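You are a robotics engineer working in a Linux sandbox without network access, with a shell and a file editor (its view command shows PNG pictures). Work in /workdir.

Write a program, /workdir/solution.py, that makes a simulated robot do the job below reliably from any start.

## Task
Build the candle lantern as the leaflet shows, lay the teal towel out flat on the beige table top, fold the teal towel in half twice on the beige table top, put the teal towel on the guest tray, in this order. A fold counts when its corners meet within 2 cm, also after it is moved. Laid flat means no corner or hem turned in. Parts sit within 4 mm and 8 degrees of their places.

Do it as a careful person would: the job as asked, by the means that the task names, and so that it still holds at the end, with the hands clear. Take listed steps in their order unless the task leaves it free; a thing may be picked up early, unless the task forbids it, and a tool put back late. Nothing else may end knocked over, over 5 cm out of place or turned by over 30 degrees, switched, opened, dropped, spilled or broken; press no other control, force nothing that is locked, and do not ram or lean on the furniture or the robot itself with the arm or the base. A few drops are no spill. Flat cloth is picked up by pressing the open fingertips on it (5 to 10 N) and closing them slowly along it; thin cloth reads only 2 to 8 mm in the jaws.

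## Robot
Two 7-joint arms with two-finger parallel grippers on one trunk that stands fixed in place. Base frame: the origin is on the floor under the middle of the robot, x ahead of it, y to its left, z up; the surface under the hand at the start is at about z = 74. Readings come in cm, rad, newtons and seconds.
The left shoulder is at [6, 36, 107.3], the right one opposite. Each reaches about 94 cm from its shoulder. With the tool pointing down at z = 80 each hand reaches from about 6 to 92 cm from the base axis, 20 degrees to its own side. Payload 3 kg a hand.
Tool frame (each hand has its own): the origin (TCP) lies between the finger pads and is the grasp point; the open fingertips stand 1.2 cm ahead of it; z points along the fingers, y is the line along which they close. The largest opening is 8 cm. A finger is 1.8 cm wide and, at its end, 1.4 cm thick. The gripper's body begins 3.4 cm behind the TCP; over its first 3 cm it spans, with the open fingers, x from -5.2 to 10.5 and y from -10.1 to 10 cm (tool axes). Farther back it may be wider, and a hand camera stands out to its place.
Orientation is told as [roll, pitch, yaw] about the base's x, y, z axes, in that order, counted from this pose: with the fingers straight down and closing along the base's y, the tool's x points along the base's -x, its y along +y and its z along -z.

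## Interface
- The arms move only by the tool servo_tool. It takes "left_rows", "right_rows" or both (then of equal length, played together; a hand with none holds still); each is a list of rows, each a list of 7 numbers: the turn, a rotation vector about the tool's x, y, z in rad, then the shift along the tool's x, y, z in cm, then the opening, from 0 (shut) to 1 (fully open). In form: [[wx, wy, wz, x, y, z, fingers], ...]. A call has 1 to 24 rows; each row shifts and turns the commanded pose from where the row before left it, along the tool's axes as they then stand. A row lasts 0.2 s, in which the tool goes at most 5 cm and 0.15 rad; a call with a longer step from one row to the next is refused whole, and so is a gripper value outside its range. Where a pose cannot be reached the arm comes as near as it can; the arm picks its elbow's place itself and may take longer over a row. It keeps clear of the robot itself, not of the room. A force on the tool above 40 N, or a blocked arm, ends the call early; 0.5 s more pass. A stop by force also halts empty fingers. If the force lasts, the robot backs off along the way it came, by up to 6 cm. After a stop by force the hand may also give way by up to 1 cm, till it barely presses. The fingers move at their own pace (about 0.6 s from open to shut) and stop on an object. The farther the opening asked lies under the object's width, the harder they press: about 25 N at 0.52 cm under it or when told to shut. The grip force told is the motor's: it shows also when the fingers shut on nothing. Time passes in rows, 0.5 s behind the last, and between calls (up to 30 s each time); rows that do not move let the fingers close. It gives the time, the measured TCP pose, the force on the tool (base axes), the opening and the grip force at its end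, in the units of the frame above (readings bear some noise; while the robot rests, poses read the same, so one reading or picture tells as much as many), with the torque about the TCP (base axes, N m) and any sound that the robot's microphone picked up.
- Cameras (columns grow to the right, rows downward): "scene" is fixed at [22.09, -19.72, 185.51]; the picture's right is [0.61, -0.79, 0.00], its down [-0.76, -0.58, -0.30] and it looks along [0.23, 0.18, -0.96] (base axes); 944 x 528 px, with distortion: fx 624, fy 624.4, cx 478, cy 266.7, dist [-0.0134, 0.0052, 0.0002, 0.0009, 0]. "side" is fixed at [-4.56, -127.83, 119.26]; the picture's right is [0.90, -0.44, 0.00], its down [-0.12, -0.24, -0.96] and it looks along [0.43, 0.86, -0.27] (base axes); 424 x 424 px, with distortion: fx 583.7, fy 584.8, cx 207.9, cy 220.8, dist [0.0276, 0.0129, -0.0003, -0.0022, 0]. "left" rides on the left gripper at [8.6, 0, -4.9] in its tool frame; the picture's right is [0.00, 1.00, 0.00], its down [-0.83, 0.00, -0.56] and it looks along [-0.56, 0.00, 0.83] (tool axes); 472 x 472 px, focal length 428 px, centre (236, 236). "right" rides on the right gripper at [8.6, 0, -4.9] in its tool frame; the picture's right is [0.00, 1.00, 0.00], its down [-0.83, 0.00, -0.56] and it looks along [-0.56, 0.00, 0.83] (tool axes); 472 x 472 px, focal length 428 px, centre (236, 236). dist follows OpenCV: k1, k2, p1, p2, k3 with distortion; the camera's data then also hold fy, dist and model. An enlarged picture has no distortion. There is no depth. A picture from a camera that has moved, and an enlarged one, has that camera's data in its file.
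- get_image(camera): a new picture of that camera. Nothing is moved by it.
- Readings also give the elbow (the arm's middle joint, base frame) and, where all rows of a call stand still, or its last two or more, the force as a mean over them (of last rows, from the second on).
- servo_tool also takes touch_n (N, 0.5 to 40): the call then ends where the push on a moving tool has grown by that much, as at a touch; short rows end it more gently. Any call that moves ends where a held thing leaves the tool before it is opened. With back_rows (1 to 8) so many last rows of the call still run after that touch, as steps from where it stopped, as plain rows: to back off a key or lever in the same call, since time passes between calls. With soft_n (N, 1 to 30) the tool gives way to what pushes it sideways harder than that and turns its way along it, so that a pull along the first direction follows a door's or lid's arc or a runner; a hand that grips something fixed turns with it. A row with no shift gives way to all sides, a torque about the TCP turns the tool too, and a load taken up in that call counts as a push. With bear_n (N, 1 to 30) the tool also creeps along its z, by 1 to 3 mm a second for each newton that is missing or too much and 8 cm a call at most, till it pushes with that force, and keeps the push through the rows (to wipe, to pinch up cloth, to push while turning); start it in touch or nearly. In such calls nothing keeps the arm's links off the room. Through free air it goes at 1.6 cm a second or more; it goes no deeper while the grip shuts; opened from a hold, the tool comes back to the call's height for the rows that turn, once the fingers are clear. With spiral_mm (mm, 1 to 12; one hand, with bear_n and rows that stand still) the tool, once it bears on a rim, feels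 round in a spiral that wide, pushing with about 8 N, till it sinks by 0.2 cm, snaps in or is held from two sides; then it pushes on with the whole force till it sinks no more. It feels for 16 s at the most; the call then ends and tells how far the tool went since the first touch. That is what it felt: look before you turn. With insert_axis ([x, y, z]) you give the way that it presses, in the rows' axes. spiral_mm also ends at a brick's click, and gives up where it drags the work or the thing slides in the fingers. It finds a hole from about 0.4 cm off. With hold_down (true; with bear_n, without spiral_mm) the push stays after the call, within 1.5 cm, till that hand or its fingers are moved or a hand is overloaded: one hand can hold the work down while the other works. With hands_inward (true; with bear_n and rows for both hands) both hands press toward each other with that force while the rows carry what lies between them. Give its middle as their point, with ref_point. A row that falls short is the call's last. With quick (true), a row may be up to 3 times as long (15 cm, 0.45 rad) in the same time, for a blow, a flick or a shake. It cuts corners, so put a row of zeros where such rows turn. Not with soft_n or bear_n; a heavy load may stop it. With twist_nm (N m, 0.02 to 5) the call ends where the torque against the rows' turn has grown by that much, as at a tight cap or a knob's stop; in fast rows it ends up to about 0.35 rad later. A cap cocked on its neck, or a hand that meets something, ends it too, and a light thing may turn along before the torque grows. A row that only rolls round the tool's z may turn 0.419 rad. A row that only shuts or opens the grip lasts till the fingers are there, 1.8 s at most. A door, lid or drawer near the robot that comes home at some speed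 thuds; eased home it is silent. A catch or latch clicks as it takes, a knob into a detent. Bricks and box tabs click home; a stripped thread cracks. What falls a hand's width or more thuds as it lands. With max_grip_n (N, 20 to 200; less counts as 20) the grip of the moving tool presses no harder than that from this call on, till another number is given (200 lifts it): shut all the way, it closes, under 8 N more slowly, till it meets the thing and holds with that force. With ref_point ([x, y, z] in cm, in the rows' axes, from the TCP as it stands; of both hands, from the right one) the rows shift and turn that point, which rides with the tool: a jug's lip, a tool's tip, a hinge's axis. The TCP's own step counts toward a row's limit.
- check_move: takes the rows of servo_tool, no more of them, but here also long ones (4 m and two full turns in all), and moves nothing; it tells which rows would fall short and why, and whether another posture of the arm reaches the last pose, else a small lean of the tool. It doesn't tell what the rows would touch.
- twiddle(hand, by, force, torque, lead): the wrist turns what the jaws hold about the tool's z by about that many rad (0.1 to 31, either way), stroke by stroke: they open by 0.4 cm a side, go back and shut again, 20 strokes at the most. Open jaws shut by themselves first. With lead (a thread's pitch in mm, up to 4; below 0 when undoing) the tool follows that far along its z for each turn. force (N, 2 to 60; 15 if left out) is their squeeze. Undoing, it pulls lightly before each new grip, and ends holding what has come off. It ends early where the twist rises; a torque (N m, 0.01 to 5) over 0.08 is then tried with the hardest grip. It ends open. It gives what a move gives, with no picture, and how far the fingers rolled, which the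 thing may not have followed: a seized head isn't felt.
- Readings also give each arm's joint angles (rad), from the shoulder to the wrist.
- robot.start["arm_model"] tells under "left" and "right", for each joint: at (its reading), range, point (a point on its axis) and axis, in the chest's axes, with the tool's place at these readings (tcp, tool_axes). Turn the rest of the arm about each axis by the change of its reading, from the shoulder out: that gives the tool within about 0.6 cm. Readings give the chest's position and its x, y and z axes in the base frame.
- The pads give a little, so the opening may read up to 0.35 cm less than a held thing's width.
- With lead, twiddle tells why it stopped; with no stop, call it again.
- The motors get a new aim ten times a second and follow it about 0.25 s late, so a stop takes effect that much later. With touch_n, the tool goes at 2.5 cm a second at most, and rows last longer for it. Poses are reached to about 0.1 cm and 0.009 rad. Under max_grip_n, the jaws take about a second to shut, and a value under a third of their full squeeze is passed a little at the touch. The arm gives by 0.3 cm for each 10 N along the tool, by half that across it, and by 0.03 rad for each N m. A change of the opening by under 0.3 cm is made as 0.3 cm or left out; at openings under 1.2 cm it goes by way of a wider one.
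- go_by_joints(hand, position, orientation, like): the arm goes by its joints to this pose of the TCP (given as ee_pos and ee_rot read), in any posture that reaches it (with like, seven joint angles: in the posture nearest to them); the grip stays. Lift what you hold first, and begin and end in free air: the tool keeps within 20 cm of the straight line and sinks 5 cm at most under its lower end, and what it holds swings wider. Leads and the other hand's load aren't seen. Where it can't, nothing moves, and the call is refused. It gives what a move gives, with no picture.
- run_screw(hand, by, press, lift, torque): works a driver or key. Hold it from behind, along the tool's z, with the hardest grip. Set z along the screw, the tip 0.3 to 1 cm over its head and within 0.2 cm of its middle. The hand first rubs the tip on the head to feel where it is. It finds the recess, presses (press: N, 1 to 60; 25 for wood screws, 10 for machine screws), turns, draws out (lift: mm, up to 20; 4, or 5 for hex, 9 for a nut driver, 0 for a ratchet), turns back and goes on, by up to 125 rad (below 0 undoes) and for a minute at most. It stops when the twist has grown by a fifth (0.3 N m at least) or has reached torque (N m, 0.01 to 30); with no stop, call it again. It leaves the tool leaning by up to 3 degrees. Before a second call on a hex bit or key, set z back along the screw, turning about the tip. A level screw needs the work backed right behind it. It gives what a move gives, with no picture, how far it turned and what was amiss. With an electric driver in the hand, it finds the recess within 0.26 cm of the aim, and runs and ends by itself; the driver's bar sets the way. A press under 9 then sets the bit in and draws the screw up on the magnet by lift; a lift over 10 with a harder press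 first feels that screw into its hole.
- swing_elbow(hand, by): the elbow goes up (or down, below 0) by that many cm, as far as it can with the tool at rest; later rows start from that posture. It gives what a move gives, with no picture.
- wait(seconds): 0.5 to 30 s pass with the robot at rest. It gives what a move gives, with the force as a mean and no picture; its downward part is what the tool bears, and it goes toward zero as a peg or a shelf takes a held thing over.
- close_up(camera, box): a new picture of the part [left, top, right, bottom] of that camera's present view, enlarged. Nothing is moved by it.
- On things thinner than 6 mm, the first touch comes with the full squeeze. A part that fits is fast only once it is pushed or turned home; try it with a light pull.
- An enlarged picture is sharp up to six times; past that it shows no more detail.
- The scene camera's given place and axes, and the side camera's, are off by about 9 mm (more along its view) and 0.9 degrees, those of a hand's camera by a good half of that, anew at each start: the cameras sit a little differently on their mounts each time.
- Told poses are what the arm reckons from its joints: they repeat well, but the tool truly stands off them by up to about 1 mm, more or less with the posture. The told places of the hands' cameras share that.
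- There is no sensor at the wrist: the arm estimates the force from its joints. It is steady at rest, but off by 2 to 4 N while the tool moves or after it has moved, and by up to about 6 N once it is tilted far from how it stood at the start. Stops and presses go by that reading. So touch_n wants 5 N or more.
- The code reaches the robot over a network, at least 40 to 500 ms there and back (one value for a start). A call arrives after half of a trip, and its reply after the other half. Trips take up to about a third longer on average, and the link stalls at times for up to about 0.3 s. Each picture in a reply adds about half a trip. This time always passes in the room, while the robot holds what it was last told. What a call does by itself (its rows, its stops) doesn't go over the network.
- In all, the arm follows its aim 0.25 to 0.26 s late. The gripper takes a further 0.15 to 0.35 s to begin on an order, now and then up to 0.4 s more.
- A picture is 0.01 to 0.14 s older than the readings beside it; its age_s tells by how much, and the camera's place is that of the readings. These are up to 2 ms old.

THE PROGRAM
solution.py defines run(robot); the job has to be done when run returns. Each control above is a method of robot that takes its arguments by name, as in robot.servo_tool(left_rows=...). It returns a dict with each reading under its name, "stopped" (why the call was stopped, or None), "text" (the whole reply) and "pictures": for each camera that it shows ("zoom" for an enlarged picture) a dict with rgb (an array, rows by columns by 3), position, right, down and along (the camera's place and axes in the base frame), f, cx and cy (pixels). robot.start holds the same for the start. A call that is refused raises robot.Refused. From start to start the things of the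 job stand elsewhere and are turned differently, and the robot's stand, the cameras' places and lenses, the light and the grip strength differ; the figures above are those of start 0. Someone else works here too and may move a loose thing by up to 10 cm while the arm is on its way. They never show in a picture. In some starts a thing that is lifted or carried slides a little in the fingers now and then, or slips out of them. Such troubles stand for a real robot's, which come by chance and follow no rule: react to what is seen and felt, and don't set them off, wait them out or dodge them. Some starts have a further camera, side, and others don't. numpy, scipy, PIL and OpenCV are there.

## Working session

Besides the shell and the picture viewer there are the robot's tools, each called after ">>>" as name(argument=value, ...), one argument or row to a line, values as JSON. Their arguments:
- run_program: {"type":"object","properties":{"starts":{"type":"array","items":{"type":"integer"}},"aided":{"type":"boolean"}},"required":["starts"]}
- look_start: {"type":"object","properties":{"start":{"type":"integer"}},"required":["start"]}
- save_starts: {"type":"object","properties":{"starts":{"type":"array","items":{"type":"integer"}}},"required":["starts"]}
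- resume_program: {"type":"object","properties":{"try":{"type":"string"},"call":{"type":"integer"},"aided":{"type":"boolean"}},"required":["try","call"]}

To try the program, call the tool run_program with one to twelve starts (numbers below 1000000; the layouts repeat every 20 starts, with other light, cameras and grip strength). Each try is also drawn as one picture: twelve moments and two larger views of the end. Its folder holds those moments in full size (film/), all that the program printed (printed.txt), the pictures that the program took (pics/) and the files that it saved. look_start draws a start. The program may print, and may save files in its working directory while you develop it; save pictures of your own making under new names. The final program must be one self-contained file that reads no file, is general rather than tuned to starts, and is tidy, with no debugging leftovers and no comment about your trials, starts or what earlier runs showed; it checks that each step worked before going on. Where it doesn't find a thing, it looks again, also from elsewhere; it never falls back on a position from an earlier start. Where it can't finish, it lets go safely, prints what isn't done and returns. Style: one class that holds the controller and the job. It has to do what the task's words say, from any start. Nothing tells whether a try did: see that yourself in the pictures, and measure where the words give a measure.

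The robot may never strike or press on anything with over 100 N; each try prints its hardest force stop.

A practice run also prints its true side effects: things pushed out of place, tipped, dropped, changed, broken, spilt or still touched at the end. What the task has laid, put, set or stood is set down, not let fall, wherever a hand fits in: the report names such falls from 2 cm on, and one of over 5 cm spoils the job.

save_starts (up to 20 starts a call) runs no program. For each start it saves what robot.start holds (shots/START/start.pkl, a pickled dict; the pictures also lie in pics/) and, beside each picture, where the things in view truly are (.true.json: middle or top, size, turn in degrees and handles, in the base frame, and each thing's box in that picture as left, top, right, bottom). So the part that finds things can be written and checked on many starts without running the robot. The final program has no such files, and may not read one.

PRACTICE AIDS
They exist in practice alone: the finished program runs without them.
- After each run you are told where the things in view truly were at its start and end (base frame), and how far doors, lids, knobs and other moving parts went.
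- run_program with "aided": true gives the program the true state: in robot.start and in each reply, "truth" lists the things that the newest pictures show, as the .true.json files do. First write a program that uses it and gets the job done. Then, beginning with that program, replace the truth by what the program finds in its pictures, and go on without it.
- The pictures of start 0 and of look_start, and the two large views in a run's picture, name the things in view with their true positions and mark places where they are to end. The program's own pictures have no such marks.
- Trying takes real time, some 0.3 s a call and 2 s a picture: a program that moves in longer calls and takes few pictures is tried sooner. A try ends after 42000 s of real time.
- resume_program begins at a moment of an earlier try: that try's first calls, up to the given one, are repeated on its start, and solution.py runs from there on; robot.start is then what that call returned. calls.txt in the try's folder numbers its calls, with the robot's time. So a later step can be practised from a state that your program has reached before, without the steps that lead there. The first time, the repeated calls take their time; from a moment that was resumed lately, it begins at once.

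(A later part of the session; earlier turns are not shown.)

```bash
cd /workdir && ls && wc -l src/main.py dev/*.py
```

```text
dev
off
pics
runs
shots
solution.py
src
start0
tools
v
   992 src/main.py
    66 dev/base.py
   199 dev/cloth.py
    15 dev/e1.py
    65 dev/e10.py
    65 dev/e11.py
    68 dev/e12.py
    17 dev/e2.py
    33 dev/e3.py
    19 dev/e4.py
    33 dev/e5.py
    16 dev/e6.py
    58 dev/e7.py
    63 dev/e8.py
    53 dev/e9.py
     8 dev/fk.py
   103 dev/lant.py
     6 dev/runner.py
    89 dev/spy.py
     2 dev/x1.py
    11 dev/x2.py
    44 dev/x3.py
    21 dev/x4.py
  2046 total
```

```bash
cd /workdir && sed -n 1,420p src/main.py
```

```text
"""Builds the candle lantern, lays the teal towel flat, folds it twice and puts it on the guest tray.

Lengths are in cm and angles in rad, in the robot's base frame. Things are found with the two hand
cameras. A step that goes wrong raises RuntimeError; the job then looks again and repeats the step.
"""
import itertools
import math
from types import SimpleNamespace as Record

import cv2
import numpy as np
from scipy import ndimage
from scipy.optimize import least_squares
from scipy.spatial.transform import Rotation

HANDS = ("left", "right")
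SIDE = {"left": 1, "right": -1}
OTHER = {"left": "right", "right": "left"}
OPEN = 8.0
TABLE = 74.0
CELL = 0.2                                      # grid of the maps of the table
GRID_X, GRID_Y = np.arange(14, 104, CELL), np.arange(-76, 76, CELL)

# In the leaflet's order. Heights count from the part's foot, but seat and lip (the highest thing
# that the foot must pass on its way in) count from the table.
PARTS = {
    "cup": Record(radii=(2.9, 2.65), height=2.2, grip=2.3, seat=0.6, lip=1.6),
    "candle": Record(radii=(1.85,), height=5.2, grip=4.2, seat=1.0, lip=2.8),
    "chimney": Record(radii=(2.6, 2.37), height=8.4, grip=6.6, seat=0.95, lip=6.5),
}
POCKET = Record(radii=(2.975,), height=1.55)
TRAY = Record(length=35.0, width=22.0, height=2.2, floor=0.6, pocket=13.5, bay=-3.5, bay_size=(26.5, 20.6))
LEAFLET = Record(width=42.0, height=26.5, depth=19.3, lean=0.49)
TOWEL = Record(length=44.6, width=29.5, thick=0.55)
TUNE = Record(gap1=6.0, shift1=0.3, gap2=7.0, force2=10.0, shift2=0.2, lean2=-0.08, end2=3.6)


def vec(*values):
    return np.array(values, float)


def unit(v):
    return v / (np.linalg.norm(v) + 1e-9)


def across(v):
    return vec(-v[1], v[0])


def heading(v):
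    return math.atan2(v[1], v[0])


def wrap(angle):
    return (angle + math.pi) % (2 * math.pi) - math.pi


def above(xy, height):
    return vec(xy[0], xy[1], TABLE + height)


def attitude(yaw=0.0, pitch=0.0, roll=0.0):
    """The tool's axes, as columns, for an orientation as the robot tells it."""
    return Rotation.from_euler("xyz", [roll, pitch, yaw]).as_matrix() @ np.diag([-1.0, 1.0, -1.0])


def yaw_of(axes):
    return wrap(heading(axes[:, 1]) - math.pi / 2)


def lattice(*ranges):
    return np.stack(np.meshgrid(*ranges, indexing="ij"), -1).reshape(-1, len(ranges))


def largest(mask):
    labels, count = ndimage.label(mask)
    return labels == 1 + np.argmax(np.bincount(labels.ravel())[1:]) if count else mask


def cells(mask):
    return np.argwhere(mask) * CELL + (GRID_X[0], GRID_Y[0])


def rectangle(points):
    """The smallest rectangle round the points: its middle, length, width and long axis."""
    middle, (length, width), angle = cv2.minAreaRect(points.astype(np.float32))
    axis = vec(math.cos(math.radians(angle)), math.sin(math.radians(angle)))
    if length < width:
        length, width, axis = width, length, across(axis)
    return Record(middle=vec(*middle), length=length + CELL, width=width + CELL, axis=axis)


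# Points on the gripper's body, camera and wrist, in tool axes.
HULL = np.vstack([
    lattice(np.linspace(-5.2, 4, 5), np.linspace(-10.2, 10.2, 9), [-3.4, -7, -11]),
    lattice(np.linspace(6, 11, 3), [-3.5, 0, 3.5], [-3.4, -7, -11]),
    lattice([-7, 0, 7], [-7, 0, 7], [-16, -22, -28]),
])


class Job:
    def __init__(self, robot):
        self.robot = robot
        self.state = {}
        self.pose = {}
        self.opening = dict.fromkeys(HANDS, OPEN)
        self.mount = {hand: np.zeros(6) for hand in HANDS}    # how far each camera sits off its told place
        self.wood = {}                                        # the table's colour in each camera
        self.places = {}                                      # where the foot of each lantern part is
        self.held = dict.fromkeys(HANDS)
        self.tray = self.pocket = self.leaflet = self.heap = None
        self.near = self.wall = None                          # the table's near and left edges
        self.note(robot.start)

    # ------------------------------------------------------------------ moving

    def note(self, reply):
        self.state.update(reply)
        for hand in HANDS:
            roll, pitch, yaw = self.state[hand + "_ee_rot"]
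            self.pose[hand] = (vec(*self.state[hand + "_ee_pos"]), attitude(yaw, pitch, roll))

    def at(self, hand):
        return self.pose[hand][0]

    def gap(self, hand):
        return self.state[hand + "_finger_gap"]

    def play(self, steps, **options):
        """Plays each hand's list of (position, axes, opening), a row each; returns why it stopped."""
        count = len(next(iter(steps.values())))
        before = dict(self.pose)
        for first in range(0, count, 24):
            rows = {}
            for hand, poses in steps.items():
                rows[hand + "_rows"] = []
                for position, axes, opening in poses[first:first + 24]:
                    old_position, old_axes = before[hand]
                    turn = Rotation.from_matrix(old_axes.T @ axes).as_rotvec()
                    shift = old_axes.T @ (position - old_position)
                    rows[hand + "_rows"].append([*turn.tolist(), *shift.tolist(), float(opening / OPEN)])
                    before[hand], self.opening[hand] = (position, axes), opening
            reply = self.robot.servo_tool(**rows, **options)
            self.note(reply)
            if reply["stopped"]:
                return reply["stopped"]
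        return None

    def move(self, paths, speed=4.6, **options):
        """Takes each hand through its waypoints (position, axes, opening); what is left out stays.

        speed is in cm a row. With touch_n it returns whether the hand touched something.
        """
        keys = [{hand: (*self.pose[hand], self.opening[hand]) for hand in paths}]
        for index in range(max(map(len, paths.values()))):
            key = {}
            for hand, path in paths.items():
                given = path[index] if index < len(path) else ()
                key[hand] = tuple(old if new is None else new
                                  for old, new in itertools.zip_longest(keys[-1][hand], given))
            keys.append(key)
        spans = [max(max(np.linalg.norm(b[hand][0] - a[hand][0]) / speed,
                         Rotation.from_matrix(a[hand][1].T @ b[hand][1]).magnitude() / 0.14, 1e-3)
                     for hand in paths) for a, b in zip(keys, keys[1:])]
        marks = np.r_[0, np.cumsum(spans)]
        weights = np.ones(math.ceil(marks[-1] + 1))
        weights[[0, -1]] = 0.5
        steps = {hand: [] for hand in paths}
        for mark in np.cumsum(weights) / weights.sum() * marks[-1]:
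            index = int(np.clip(np.searchsorted(marks, mark) - 1, 0, len(spans) - 1))
            share = (mark - marks[index]) / spans[index]
            for hand in paths:
                (start, axes, _), (end, end_axes, opening) = keys[index][hand], keys[index + 1][hand]
                turn = Rotation.from_rotvec(Rotation.from_matrix(axes.T @ end_axes).as_rotvec() * share)
                steps[hand].append((start + (end - start) * share, axes @ turn.as_matrix(), opening))
        stopped = self.play(steps, **options)
        if stopped and "as was asked" not in stopped:
            raise RuntimeError(stopped)
        return bool(stopped)

    def rise(self, hands, by, speed=3.0):
        self.move({hand: [(self.at(hand) + (0, 0, by),)] for hand in hands}, speed)

    def travel(self, goals, height=20.0):
        """Takes each hand to its (position, axes, opening), going up before it goes across."""
        self.move({hand: [(above(self.at(hand), max(self.at(hand)[2] - TABLE, min(height, goal[0][2] - TABLE))),), goal]
                   for hand, goal in goals.items()})

    def fingers(self, hands, openings, **options):
        return self.play({hand: [(*self.pose[hand], opening) for opening in openings] for hand in hands}, **options)

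    def park(self, hand):
        """Lifts a hand out of the way and gives its arm a plain posture, the elbow over the shoulder."""
        home = vec(58, min(self.wall - 15, 42) if hand == "left" else -38, TABLE + 44)
        if np.linalg.norm(self.at(hand) - home) > 2:
            self.travel({hand: (home, attitude(), OPEN)})
        if abs(self.state[hand + "_joint angles"][2]) > 0.3:
            swing = -SIDE[hand] * heading(home[:2] - (6, 36 * SIDE[hand]))
            try:
                self.note(self.robot.go_by_joints(hand=hand, position=home.tolist(), orientation=[0, 0, 0],
                                                  like=[swing, -0.1, 0, 2.1, 0, 1.1, swing]))
            except self.robot.Refused:
                pass

    @staticmethod
    def strain(hand, position, axes):
        """How far a pose lies outside what the arm reaches with ease; 0 inside."""
        shoulder, forward = vec(6, 36 * SIDE[hand], 107.3), axes[:, 2]
        arm = position - 20.7 * forward - shoulder
        reach = np.linalg.norm(arm - 8.8 * unit(arm - (arm @ forward) * forward))
        roll = wrap(SIDE[hand] * (yaw_of(axes) - heading(arm)) + 0.8)
        return max(0, 23 - reach, reach - 70.5, -SIDE[hand] * position[1] - 23) + 10 * max(0, abs(roll) - 2.6)

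    def room(self, position, axes, ignore=None):
        """The least distance between the gripper's body at a pose and the things round it."""
        points = position + HULL @ axes.T
        xy, height = points[:, :2], points[:, 2] - TABLE
        gaps = [height + 0.5, self.wall - points[:, 1],
                np.maximum(np.linalg.norm(xy - self.pocket[:2], axis=1) - 4, height - 10)]
        for name, foot in self.places.items():
            if name != ignore:
                gaps.append(np.maximum(np.linalg.norm(xy - foot[:2], axis=1) - PARTS[name].radii[0] - 0.7,
                                       points[:, 2] - foot[2] - PARTS[name].height + 0.7))
        along, side = np.abs((xy - self.tray.middle) @ np.c_[self.tray.axis, across(self.tray.axis)]).T
        gaps.append(np.max([along - TRAY.length / 2, side - TRAY.width / 2, height - TRAY.height + 0.7], 0))
        depth, side = ((xy - self.leaflet.foot) @ np.c_[self.leaflet.back, across(self.leaflet.back)]).T
        gaps.append(np.max([np.abs(side) - LEAFLET.width / 2, depth - LEAFLET.depth, height - LEAFLET.height,
                            height * math.sin(LEAFLET.lean) - depth * math.cos(LEAFLET.lean)], 0))
        return np.min(gaps)

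    def stance(self, hand, position, yaws, pitches=(0, 0.15, -0.15, 0.3, 0.45), ignore=None):
        """The best axes for working at a position; yaws maps each allowed yaw to what it costs."""
        choices = []
        for (yaw, cost), pitch in itertools.product(yaws.items(), pitches):
            axes = attitude(yaw, pitch)
            cost += 2 * abs(pitch) + 2 * self.strain(hand, position, axes)
            cost += 2 * max(0, 2 - self.room(position, axes, ignore))
            choices.append(Record(cost=cost, axes=axes, yaw=yaw, pitch=pitch))
        return min(choices, key=lambda choice: choice.cost)

    @staticmethod
    def viewpoint(target, height, pitch, yaw=0.0):
        """The open hand's pose from which its camera, so high over a point, has that point in the middle."""
        axes = attitude(yaw, pitch)
        sight = axes @ (-0.561, 0, 0.828)
        return target + sight * height / sight[2] - axes @ (8.6, 0, -4.9), axes, OPEN

    # ------------------------------------------------------------------ seeing

    def look(self, hand):
        """A picture with its colour gradients, its colours relative to the wood, and where no finger is."""
        picture = self.robot.get_image(camera=hand)["pictures"][hand]
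        rgb = picture["rgb"].astype(np.float32)
        red, green, blue = cv2.split(np.log(cv2.GaussianBlur(rgb, (0, 0), 0.9) + 8))
        tint = np.dstack([red - green, blue - green, green])
        if hand not in self.wood:
            self.wood[hand] = np.median(tint[(tint[..., 0] > 0.05) & (tint[..., 1] < -0.2)
                                             & (green >= np.median(green))], 0)
        smooth = np.log(cv2.GaussianBlur(rgb, (0, 0), 1.2) + 20)
        free = np.ones(green.shape, np.float32)
        slot = int(max(0, 18 * self.gap(hand) - 25))
        free[355:, :236 - slot] = free[355:, 236 + slot:] = 0
        return Record(hand=hand, picture=picture, tint=tint - self.wood[hand], free=free,
                      slopes=[cv2.Sobel(smooth, -1, dx, 1 - dx, scale=0.125) for dx in (1, 0)])

    def in_camera(self, view, points, mount=None):
        """Points of the base frame in the camera's own axes."""
        mount = self.mount[view.hand] if mount is None else mount
        axes = np.array([view.picture[name] for name in ("right", "down", "along")], float)
        origin = view.picture["position"] + mount[:3] @ axes
        return (points - origin) @ (Rotation.from_rotvec(mount[3:]).as_matrix() @ axes).T

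    def pixels(self, view, points):
        local = self.in_camera(view, points)
        centre = view.picture["cx"], view.picture["cy"]
        return (view.picture["f"] * local[..., :2] / np.maximum(local[..., 2:], 1) + centre).astype(np.float32)

    def chart(self, view, height):
        """A view as a map of the level plane at that height: three layers of colour, and where it saw."""
        pixels = self.pixels(view, lattice(GRID_X, GRID_Y, [TABLE + height])).reshape(len(GRID_X), -1, 2)
        seen = cv2.remap(view.free, pixels, None, cv2.INTER_LINEAR) > 0.99
        return *cv2.split(cv2.remap(view.tint, pixels, None, cv2.INTER_LINEAR)), seen

    def ring_scores(self, view, radii, centres, angles):
        """How clearly the view shows level circles of these radii round each centre, from 0 to 1."""
        spokes = np.c_[np.cos(angles), np.sin(angles), 0 * angles]
        ring = np.vstack([radius * spokes for radius in radii])
        tangents = np.cross((0, 0, 0.02), ring)
        scores = []
        for batch in np.array_split(centres, 1 + len(centres) // 5000):
            pixels = self.pixels(view, batch[:, None] + ring)
            way = self.pixels(view, batch[:, None] + ring + tangents) - pixels
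            way /= np.linalg.norm(way, axis=-1, keepdims=True) + 1e-9
            slope_u, slope_v = (cv2.remap(slope, pixels, None, cv2.INTER_LINEAR) for slope in view.slopes)
            edge = np.maximum(0, np.linalg.norm(slope_u * way[..., 1:] - slope_v * way[..., :1], axis=-1)
                              - np.linalg.norm(slope_u * way[..., :1] + slope_v * way[..., 1:], axis=-1))
            scores.append((edge / (edge + 0.025)).mean(1))
        return np.concatenate(scores)

    def fit_ring(self, view, radii, guess, span, depth=0.0, angles=np.linspace(0, 2 * math.pi, 48, endpoint=False)):
        """The centre of the best ring within span of a guess (and depth of its height), and its score."""
        step = 0.1
        for _ in range(3):
            centres = guess + lattice(*(np.arange(-round(s / step), round(s / step) + 1) * step
                                        for s in (span, span, depth)))
            scores = self.ring_scores(view, radii, centres, angles)
            guess, span, depth, step = centres[scores.argmax()], step, min(depth, step), step / 3
        return guess, scores.max()

    def calibrate(self, hand, radii, centre, views):
        """Finds how the camera sits on its mount from views of one ring at a known height."""
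        sightings = []
        for view in views:
            seen, score = self.fit_ring(view, radii, centre, 1.8, 1.0)
            if score > 0.4:
                sightings.append((view, self.in_camera(view, seen)))

        def misfit(unknowns):
            parts = [unknowns[:3] / 0.35, unknowns[3:6] / 0.006]
            for view, seen in sightings:
                local = self.in_camera(view, vec(*unknowns[6:], centre[2]), unknowns[:6])
                parts.append((local[:2] - seen[:2] * local[2] / seen[2]) / (0.01 + 0.001 * seen[2]))
                parts.append([(local[2] - seen[2]) / (0.05 + 0.0006 * seen[2] ** 2)])
            return np.concatenate(parts)

        if len(sightings) < 3:
            return False
        fit = least_squares(misfit, np.r_[np.zeros(6), centre[:2]], x_scale=[1, 1, 1, 0.02, 0.02, 0.02, 1, 1])
        if np.abs(fit.fun).max() > 5:
            return False
        self.mount[hand] = fit.x[:6]
        return True

    def views_from(self, hand, poses):
        for pose in poses:
            self.travel({hand: pose})
            yield self.look(hand)

    def find_tray(self):
        """Finds the dark tray and the pocket at its far end; returns the view that showed them."""
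        spots = [(55, -40), (50, -50), (62, -30), (48, -25), (66, -48)]
        if self.tray:
            spots.insert(0, self.tray.middle)
        for view in self.views_from("right", [self.viewpoint(above(spot, 0), 55, 0.3) for spot in spots]):
            red, blue, light, seen = self.chart(view, TRAY.height)
            dark = ndimage.binary_closing(seen & (red + blue > 0.13) & (red > 0) & (light < -0.35), iterations=2)
            dark = largest(ndimage.binary_opening(ndimage.binary_fill_holes(dark), iterations=3))
            if not dark.any():
                continue
            tray = rectangle(cells(dark))
            if abs(tray.length - TRAY.length) < 2.5 and abs(tray.width - TRAY.width) < 2.5:
                tray.axis *= np.sign(tray.axis[0])
                self.tray = tray
                self.pocket = above(tray.middle + TRAY.pocket * tray.axis, POCKET.height)
                return view
        raise RuntimeError("the tray was not found")

    def find_edges(self, views):
        """Finds the table's near and left edges, where the wood gives way to grey."""
        greys = []
        for view in views:
            red, blue, _, seen = self.chart(view, 0)
            greys.append(np.ma.masked_array(blue - red, ~seen))
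        grey = np.ma.mean(np.ma.stack(greys), 0)

        def edge(band, axis, places, outward):
            profile = np.where(band.count(axis) > 25, np.ma.median(band, axis).filled(0), np.nan)
            shown = ~np.isnan(profile)
            wood = largest(ndimage.binary_closing(shown & (np.nan_to_num(profile) < 0.09), iterations=3))
            return outward * np.max(outward * places[wood])

        self.near = edge(grey[:, GRID_Y > self.tray.middle[1] + 15], 1, GRID_X, -1)
        self.wall = edge(grey[(GRID_X > self.near + 2) & (GRID_X < self.near + 32)], 0, GRID_Y, 1)

    def find_leaflet(self, views):
        """Finds the foot of the standing leaflet: a line with wood before it and paper behind it."""
        votes = 0
        for view in views:
            red, blue, _, seen = self.chart(view, 0)
            paper = (blue - red > 0.3) & (red + blue / 2 > -0.12)
            votes = votes + seen * (1.0 * paper - (np.abs(blue - red) < 0.12))
        votes = np.sign(votes).astype(np.float32)[::2, ::2]
        offsets = lattice(*[np.arange(-65, 66) * 2 * CELL] * 2)
        best = (0, None, None)
        for angle in np.radians(np.arange(-30, 31, 1.5)):
            back = vec(math.cos(angle), math.sin(angle))
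            depth, side = offsets @ back, np.abs(offsets @ across(back)) - LEAFLET.width / 2
            inside = (depth > 0) & (depth < 2) & (side < 0)
            kernel = (2.0 * inside - ((np.abs(depth) < 2) & (side < 3))).reshape(131, 131)
            scores = cv2.filter2D(votes, -1, kernel / np.abs(kernel).sum(), borderType=cv2.BORDER_CONSTANT)
            row, column = np.unravel_index(scores.argmax(), scores.shape)
            if scores.max() > best[0]:
                best = scores.max(), vec(GRID_X[2 * row], GRID_Y[2 * column]), back
        if best[0] > 0.6:
            self.leaflet = Record(foot=best[1], back=best[2])
        return best[0]

    def find_parts(self, names, views):
        """Finds standing parts by their rims, which agree between the views only at the right height."""
        ground = lattice(np.arange(self.near + 1, self.near + 58, 0.3), np.arange(-62, self.wall, 0.3))
        shape = (len(np.unique(ground[:, 0])), -1)
        angles = np.linspace(0, 2 * math.pi, 20, endpoint=False)
        found = {}
        for name in names:
            part = PARTS[name]
            centres = np.c_[ground, np.full(len(ground), TABLE + part.height)]
            total, count = np.zeros(len(ground)), np.zeros(len(ground))
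            for view in views:
                inner = ndimage.minimum_filter(view.free, 41, mode="constant")
                column, row = np.clip(self.pixels(view, centres), 0, len(inner) - 1).astype(int).T
                seen = inner[row, column] > 0
                if seen.any():
                    scores = np.zeros(len(ground))
                    scores[seen] = self.ring_scores(view, part.radii[:1], centres[seen], angles)
                    total += seen * np.log(ndimage.maximum_filter(scores.reshape(shape), 3).ravel() + 0.02)
                    count += seen
            scores = np.exp((total + math.log(0.4)) / (count + 1))
            scores[(count < 2) | (np.linalg.norm(ground - self.pocket[:2], axis=1) < 5)] = 0
            for other, foot in {**self.places, **found}.items():
                if other in found or other not in names:
```

```bash
cd /workdir && sed -n 420,720p src/main.py
```

```text
                if other in found or other not in names:
                    scores[np.linalg.norm(ground - foot[:2], axis=1) < 4] = 0
            print('   score',name,round(scores.max(),2))
            if scores.max() > 0.5:
                found[name] = above(ground[scores.argmax()], 0)
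        self.places.update(found)
        return found

    def part_views(self):
        """Views of the left part of the table, where the lantern's parts are laid out."""
        left = min(self.wall - 22, 43)
        spots = [(20, left - 14), (20, left), (32, left - 3), (32, left - 17)]
        return list(self.views_from("left", [self.viewpoint(above((self.near + x, y), 0), 52, 0.45)
                                             for x, y in spots]))

    def survey(self):
        """Finds the tray, the table's edges, the leaflet and the parts, and calibrates both cameras."""
        self.travel({"left": self.viewpoint(above((46, 28), 0), 56, 0.5)})
        far_view = self.find_tray()
        self.find_edges([self.look("left")])
        views = self.part_views()
        self.find_edges(views)
        for shift in (0, 8, -8):
            spot = above((self.near + 34 + shift, self.tray.middle[1] + 26), 0)
            views += self.views_from("right", [self.viewpoint(spot, 52, 0.3)])
            self.find_leaflet(views)
            if self.leaflet:
                break
        else:
            raise RuntimeError("the leaflet was not found")
        self.find_parts(list(PARTS), views[:4])
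        for _ in range(3):
            poses = [self.viewpoint(self.pocket, *stance)
                     for stance in ((19, 0.4, 0), (10, 0, 0), (13, 0, 1.3), (18, 0, 0.2), (13, 0, -1.5))]
            poses = [pose for pose in poses if self.strain("right", *pose[:2]) < 1]
            if self.calibrate("right", POCKET.radii, self.pocket, [far_view, *self.views_from("right", poses)]):
                break
            far_view = self.find_tray()
        else:
            raise RuntimeError("the tray's pocket was not found")
        self.find_tray()
        self.park("right")
        for name in sorted(self.places, key=lambda name: np.linalg.norm(self.places[name][:2] - (55, 25))):
            rim = self.places[name] + (0, 0, PARTS[name].height)
            poses = [self.viewpoint(rim, 20, *stance) for stance in ((0.2, -1.0), (0.2, 0), (0.2, 1.0), (0, 0.5))]
            poses = [pose for pose in poses if self.strain("left", *pose[:2]) < 1 and self.room(*pose[:2]) > 2]
            if len(poses) > 2 and self.calibrate("left", PARTS[name].radii, rim, list(self.views_from("left", poses[:3]))):
                break

    def find_towel(self, view, height=0.4):
        """The towel's outline in a view: its points, area and rectangle, and its tips, sharpest first."""
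        red, blue, _, seen = self.chart(view, height)
        mask = ndimage.binary_opening(seen & (red + blue / 2 < -0.15) & (red < -0.2))
        mask = largest(ndimage.binary_fill_holes(ndimage.binary_closing(mask, iterations=2)))
        points = cells(mask)
        if len(points) * CELL ** 2 < 15:
            return None
        disc = cv2.getStructuringElement(cv2.MORPH_ELLIPSE, (25, 25)).astype(np.float32)
        angles = 360 * cv2.filter2D((mask | ~seen).astype(np.float32), -1, disc / disc.sum())
        rim = mask & ~ndimage.binary_erosion(mask) & (angles < 155)
        tips = []
        for angle, point in sorted(zip(angles[rim], cells(rim)), key=lambda pair: pair[0]):
            if all(np.linalg.norm(point - tip.point) > 2.6 for tip in tips):
                inward = unit(points[np.linalg.norm(points - point, axis=1) < 4.5].mean(0) - point)
                tips.append(Record(point=point, inward=inward, angle=float(angle)))
        return Record(points=points, area=len(points) * CELL ** 2, tips=tips, box=rectangle(points),
                      whole=not (ndimage.binary_dilation(mask, iterations=3) & ~seen).any())

    # ------------------------------------------------------------------ the lantern

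    def sight_ring(self, hand, radii, guess, axes):
        """Hovers over a ring and measures its centre, always from the same place in the tool's axes."""
        for _ in range(3):
            self.travel({hand: (guess - axes @ (2.5, 0, 13), axes)})
            view = self.look(hand)
            centre, score = self.fit_ring(view, radii, guess, 2.0)
            if score < 0.45:
                return None, view
            if np.linalg.norm(centre - guess) < 0.8:
                break
            guess = centre
        return centre, view

    def foot_offset(self, view, name):
        """How far along the tool's x a held part's foot stands, by the arc that faces the camera."""
        part, (position, axes) = PARTS[name], self.pose[view.hand]
        angles = heading(axes[:, 0]) + np.linspace(-1.15, 1.15, 48)
        foot, score = self.fit_ring(view, part.radii[:1], position - (0, 0, part.grip), 0.9, angles=angles)
        return (foot - position)[:2] @ axes[:2, 0] if score > 0.4 else None

    def search(self, name):
        """Looks for a part that is not where it was, first on the left and then round the tray."""
        self.places.pop(name, None)
        self.park("right")
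        if self.find_parts([name], self.part_views()):
            return
        self.park("left")
        spots = [(20, 50), (32, 44), (32, 26), (20, 22), (20, 4), (32, 0)]
        poses = [self.viewpoint(above((self.near + x, min(self.tray.middle[1] + y, 10)), 0), 52, 0.4) for x, y in spots]
        if not self.find_parts([name], list(self.views_from("right", poses))):
            raise RuntimeError(f"the {name} was not found standing")

    def part_stance(self, hand, name, foot, pitches):
        yaws = {yaw: 0.4 * abs(yaw) for yaw in np.arange(-1.8, 1.81, 0.2)}
        return self.stance(hand, foot + (0, 0, PARTS[name].grip), yaws, pitches, ignore=name)

    def pick(self, hand, name):
        """Takes a part by its sides and lifts it a little. It looks twice on the way down."""
        part, foot = PARTS[name], self.places[name]
        stance = self.part_stance(hand, name, foot, (0, 0.15, 0.3, 0.45, -0.15) if hand == "left" else (0,))
        self.opening[hand] = OPEN
        rim, _ = self.sight_ring(hand, part.radii, foot + (0, 0, part.height), stance.axes)
        if rim is not None:
            self.move({hand: [(rim + (0, 0, 6),), (rim + (0, 0, 3),)]}, 3)
            nearer, score = self.fit_ring(self.look(hand), part.radii, rim, 1.0)
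        if rim is None or score < 0.4 or np.linalg.norm(nearer - rim) > 0.6:
            del self.places[name]
            raise RuntimeError(f"the {name} is no longer where it was")
        self.places[name] = foot = rim - (0, 0, part.height)
        grip = foot + (0, 0, part.grip)
        if self.move({hand: [(grip,)]}, 0.5, touch_n=9) and self.at(hand)[2] > grip[2] + 0.4:
            raise RuntimeError(f"the fingers met something on the way down to the {name}")
        self.fingers([hand], [0])
        if not -0.6 < self.gap(hand) - 2 * part.radii[0] < 0.3:
            raise RuntimeError(f"the fingers missed the {name}")
        self.held[hand] = name
        expected = (foot - self.at(hand))[:2] @ self.pose[hand][1][:2, 0]
        seen = self.foot_offset(self.look(hand), name) if hand == "right" else None
        del self.places[name]
        self.rise([hand], 1.5, 1.0)
        return Record(pitch=stance.pitch, bias=seen - expected if seen is not None and abs(seen - expected) < 0.35 else 0)

    def free_spot(self, hands):
        """A place on the table, away from the other things, that these hands reach."""
        def freedom(xy):
            gaps = [np.linalg.norm(xy - foot[:2]) - 9 for foot in self.places.values()]
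            gaps.append(np.linalg.norm(self.heap - xy, axis=1).min() - 5)
            gaps += [4 - 2 * self.strain(hand, above(xy, height), attitude()) for hand in hands for height in (3, 20)]
            return min(gaps) - 0.02 * np.linalg.norm(xy - self.at(hands[0])[:2]) - 0.2 * max(0, xy[1] - 14)

        spots = lattice(self.near + np.arange(7, 29, 2), np.arange(self.tray.middle[1] + 20, self.wall - 14, 2))
        return above(max(spots, key=freedom), 0)

    def set_down(self, hand, foot, pitch=0.0):
        name = self.held[hand]
        grip = foot + (0, 0, PARTS[name].grip)
        axes = self.part_stance(hand, name, foot, (pitch,)).axes
        self.travel({hand: (grip + (0, 0, 10), axes)})
        self.move({hand: [(grip + (0, 0, 1.5),)]}, 3)
        self.move({hand: [(grip - (0, 0, 0.6),)]}, 0.3, touch_n=6)
        self.fingers([hand], [OPEN])
        self.held[hand], self.places[name] = None, foot
        self.rise([hand], 12)

    def insert(self, name, bias):
        """Lowers the held part into its seat, lets go once it is home, and checks how it stands."""
        part, cup = PARTS[name], PARTS["cup"]
        radii, height = (POCKET.radii, POCKET.height) if name == "cup" else (cup.radii, cup.seat + cup.height)
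        axes = attitude()
        self.travel({"right": (above(self.pocket[:2] - 14 * self.tray.axis + (0, 15), part.grip + 9), axes)})
        for _ in range(4):
            target, view = self.sight_ring("right", radii, above(self.pocket, height), axes)
            if target is None:
                raise RuntimeError(f"the seat of the {name} is no longer where it was")
            self.pocket = above(target, POCKET.height)
            offset = self.foot_offset(view, name)
            if offset is None or abs(offset - bias) > 0.7:
                raise RuntimeError(f"the {name} has slid in the fingers")
            home = above(target - (offset - bias) * axes[:, 0], part.seat + part.grip)
            self.move({"right": [(above(home, part.lip + part.grip + 3),), (above(home, part.lip + part.grip + 1),)]}, 2.5)
            self.move({"right": [(home - (0, 0, 0.5),)]}, 0.4, touch_n=6)
            if 0.35 < self.at("right")[2] - home[2] < 2.3:
                self.fingers(["right"], [0, 0], bear_n=8, spiral_mm=3)
            if abs(self.at("right")[2] - home[2]) < 0.35:
                break
            self.rise(["right"], part.lip + 1, 1.5)
        else:
            raise RuntimeError(f"the {name} does not go into its seat")
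        self.fingers(["right"], [OPEN])
        self.held["right"], self.places[name] = None, above(target, part.seat)
        self.move({"right": [(above(self.at("right"), part.seat + part.height + 3),)]}, 2)
        if not self.seated(name):
            raise RuntimeError(f"the {name} does not stand in its seat")
        del self.places[name]

    def seated(self, name):
        part = PARTS[name]
        rim, _ = self.sight_ring("right", part.radii, above(self.pocket, part.seat + part.height), attitude())
        return rim is not None and np.linalg.norm((rim - self.pocket)[:2]) < 0.55

    def build_lantern(self):
        self.survey()
        self.heap = self.look_at_towel().points[::20]
        for name in PARTS:
            for _ in range(6):
                try:
                    if name not in self.places:
                        self.search(name)
                    if self.strain("right", self.places[name] + (3, 3, 20), attitude()) > 0:
                        self.park("right")
                        pitch = self.pick("left", name).pitch
                        self.set_down("left", self.free_spot(HANDS), pitch)
                    self.park("left")
                    self.insert(name, self.pick("right", name).bias)
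                    break
                except RuntimeError as trouble:
                    print(f"Setback: {trouble}")
                    self.let_go()
                    self.park("left")
                    self.find_tray()
            else:
                raise RuntimeError(f"the {name} could not be put in its place")

    # ------------------------------------------------------------------ the towel

    @property
    def bench(self):
        """The free stretch of table between the tray, the leaflet and the robot."""
        right = self.tray.middle[1] + (np.abs(self.tray.axis) @ (TRAY.width, TRAY.length)) / 2
        ends = [self.leaflet.foot + side * LEAFLET.width / 2 * across(self.leaflet.back) for side in (-1, 1)]
        return Record(near=max(self.near + 2.5, 31), far=min(end[0] for end in ends), right=right,
                      middle=max(0, right + 29.5))

    def look_at_towel(self, spot=None, height=58):
        """Looks for the towel with the right hand, moving on till it sees all of it."""
        bench = self.bench
        self.park("left")
        middle = vec(bench.near + 14, bench.middle)
        spots = [middle if spot is None else spot, middle + (8, -25), middle + (8, 15), self.tray.middle]
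        towel = None
        for _ in range(5):
            pose = self.viewpoint(above(spots.pop(0) + (0.11 * height, 0), 0), height, 0.4)
            pose[0][1] = min(pose[0][1], 14)
            self.travel({"right": pose})
            towel = self.find_towel(self.look("right")) or towel
            if towel and towel.whole:
                break
            if towel:
                spots.insert(0, towel.box.middle)
                height = 60
            if not spots:
                break
        if not towel:
            raise RuntimeError("the towel was not found")
        return towel

    def pinch(self, grips, opening=5.0, force=10.0, layers=1, start=6.5):
        """Presses the open fingertips on the cloth and closes them slowly along it; grips maps each
        hand to a spot and its axes. Returns the hands that came up without that many layers."""
        self.move({hand: [(above(xy, start + 3), axes, opening), (above(xy, start),)]
                   for hand, (xy, axes) in grips.items()}, 3)
        resting = np.mean([self.state[hand + "_wrist_force"][2] for hand in grips])
        self.move({hand: [(above(xy, 1.05 + TOWEL.thick * layers ** 0.85),)] for hand, (xy, _) in grips.items()},
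                  0.5, touch_n=8)
        openings = [opening] * 3 + list(np.arange(opening - 0.36, 0.65 + 0.55 * layers, -0.36)) + [0]
        while self.fingers(grips, openings, bear_n=force + float(np.clip(resting - 0.5, -1.5, 2.5))) and len(openings) > 1:
            widest = max(self.gap(hand) for hand in grips)
            openings = [value for value in openings[1:-1] if value < widest - 0.1] + [0]
        for hand in grips:
            self.opening[hand], self.held[hand] = 0, "towel"
        goals = {hand: [(self.at(hand) + (0, 0, 2.5),)] for hand in grips}
        try:
            self.move(goals, 1.5)
        except RuntimeError:
            self.move(goals, 1.5)
        missed = [hand for hand in grips if self.gap(hand) < {1: 0.15, 2: 0.85, 4: 1.3}[layers]]
        for hand in missed:
            self.held[hand] = None
        return missed

    def release(self, hands, opening=4.0, pull=vec(0, 0)):
        self.play({hand: [(self.at(hand) + (*(pull * share), 0), self.pose[hand][1], opening * share)
                          for share in (1 / 3, 2 / 3, 1, 1)] for hand in hands})
        for hand in hands:
            self.held[hand] = None
        self.rise(hands, 8)

    def check_hold(self, hands):
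        if any(self.gap(hand) < 0.1 for hand in hands):
            raise RuntimeError("the towel slipped out of the fingers")

    def tip_grip(self, hand, tip, closing, inset=3.2, turn=0.0):
        """Where and how to pinch a tip, the fingers closing about along the given direction."""
        xy = tip.point + inset * tip.inward
        yaws = {}
        for flip, (skew, cost) in itertools.product((-1, 1), ((0, 0), (-0.4, 1), (0.4, 1), (-0.8, 2), (0.8, 2), (1.57, 3))):
            yaw = wrap(heading(closing) + flip * math.pi / 2 + skew)
            yaws[yaw] = cost + 0.5 * abs(wrap(yaw + turn + 0.3)) + 3 * max(0, abs(wrap(yaw + turn)) - 1.9)
        stance = self.stance(hand, above(xy, 1.6), yaws)
        stance.xy = xy
        return stance

    def take_tip(self, hand, tip):
        """Pinches a tip of the towel after a closer look; returns the way the cloth ran from it."""
        for attempt in range(4):
            grip = self.tip_grip(hand, tip, tip.inward)
            self.travel({hand: (above(tip.point + 2 * tip.inward, 16), grip.axes, OPEN)})
            towel = self.find_towel(self.look(hand))
            tips = [seen for seen in (towel.tips if towel else []) if np.linalg.norm(seen.point - tip.point) < 4 + attempt]
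            if not tips:
                break
```

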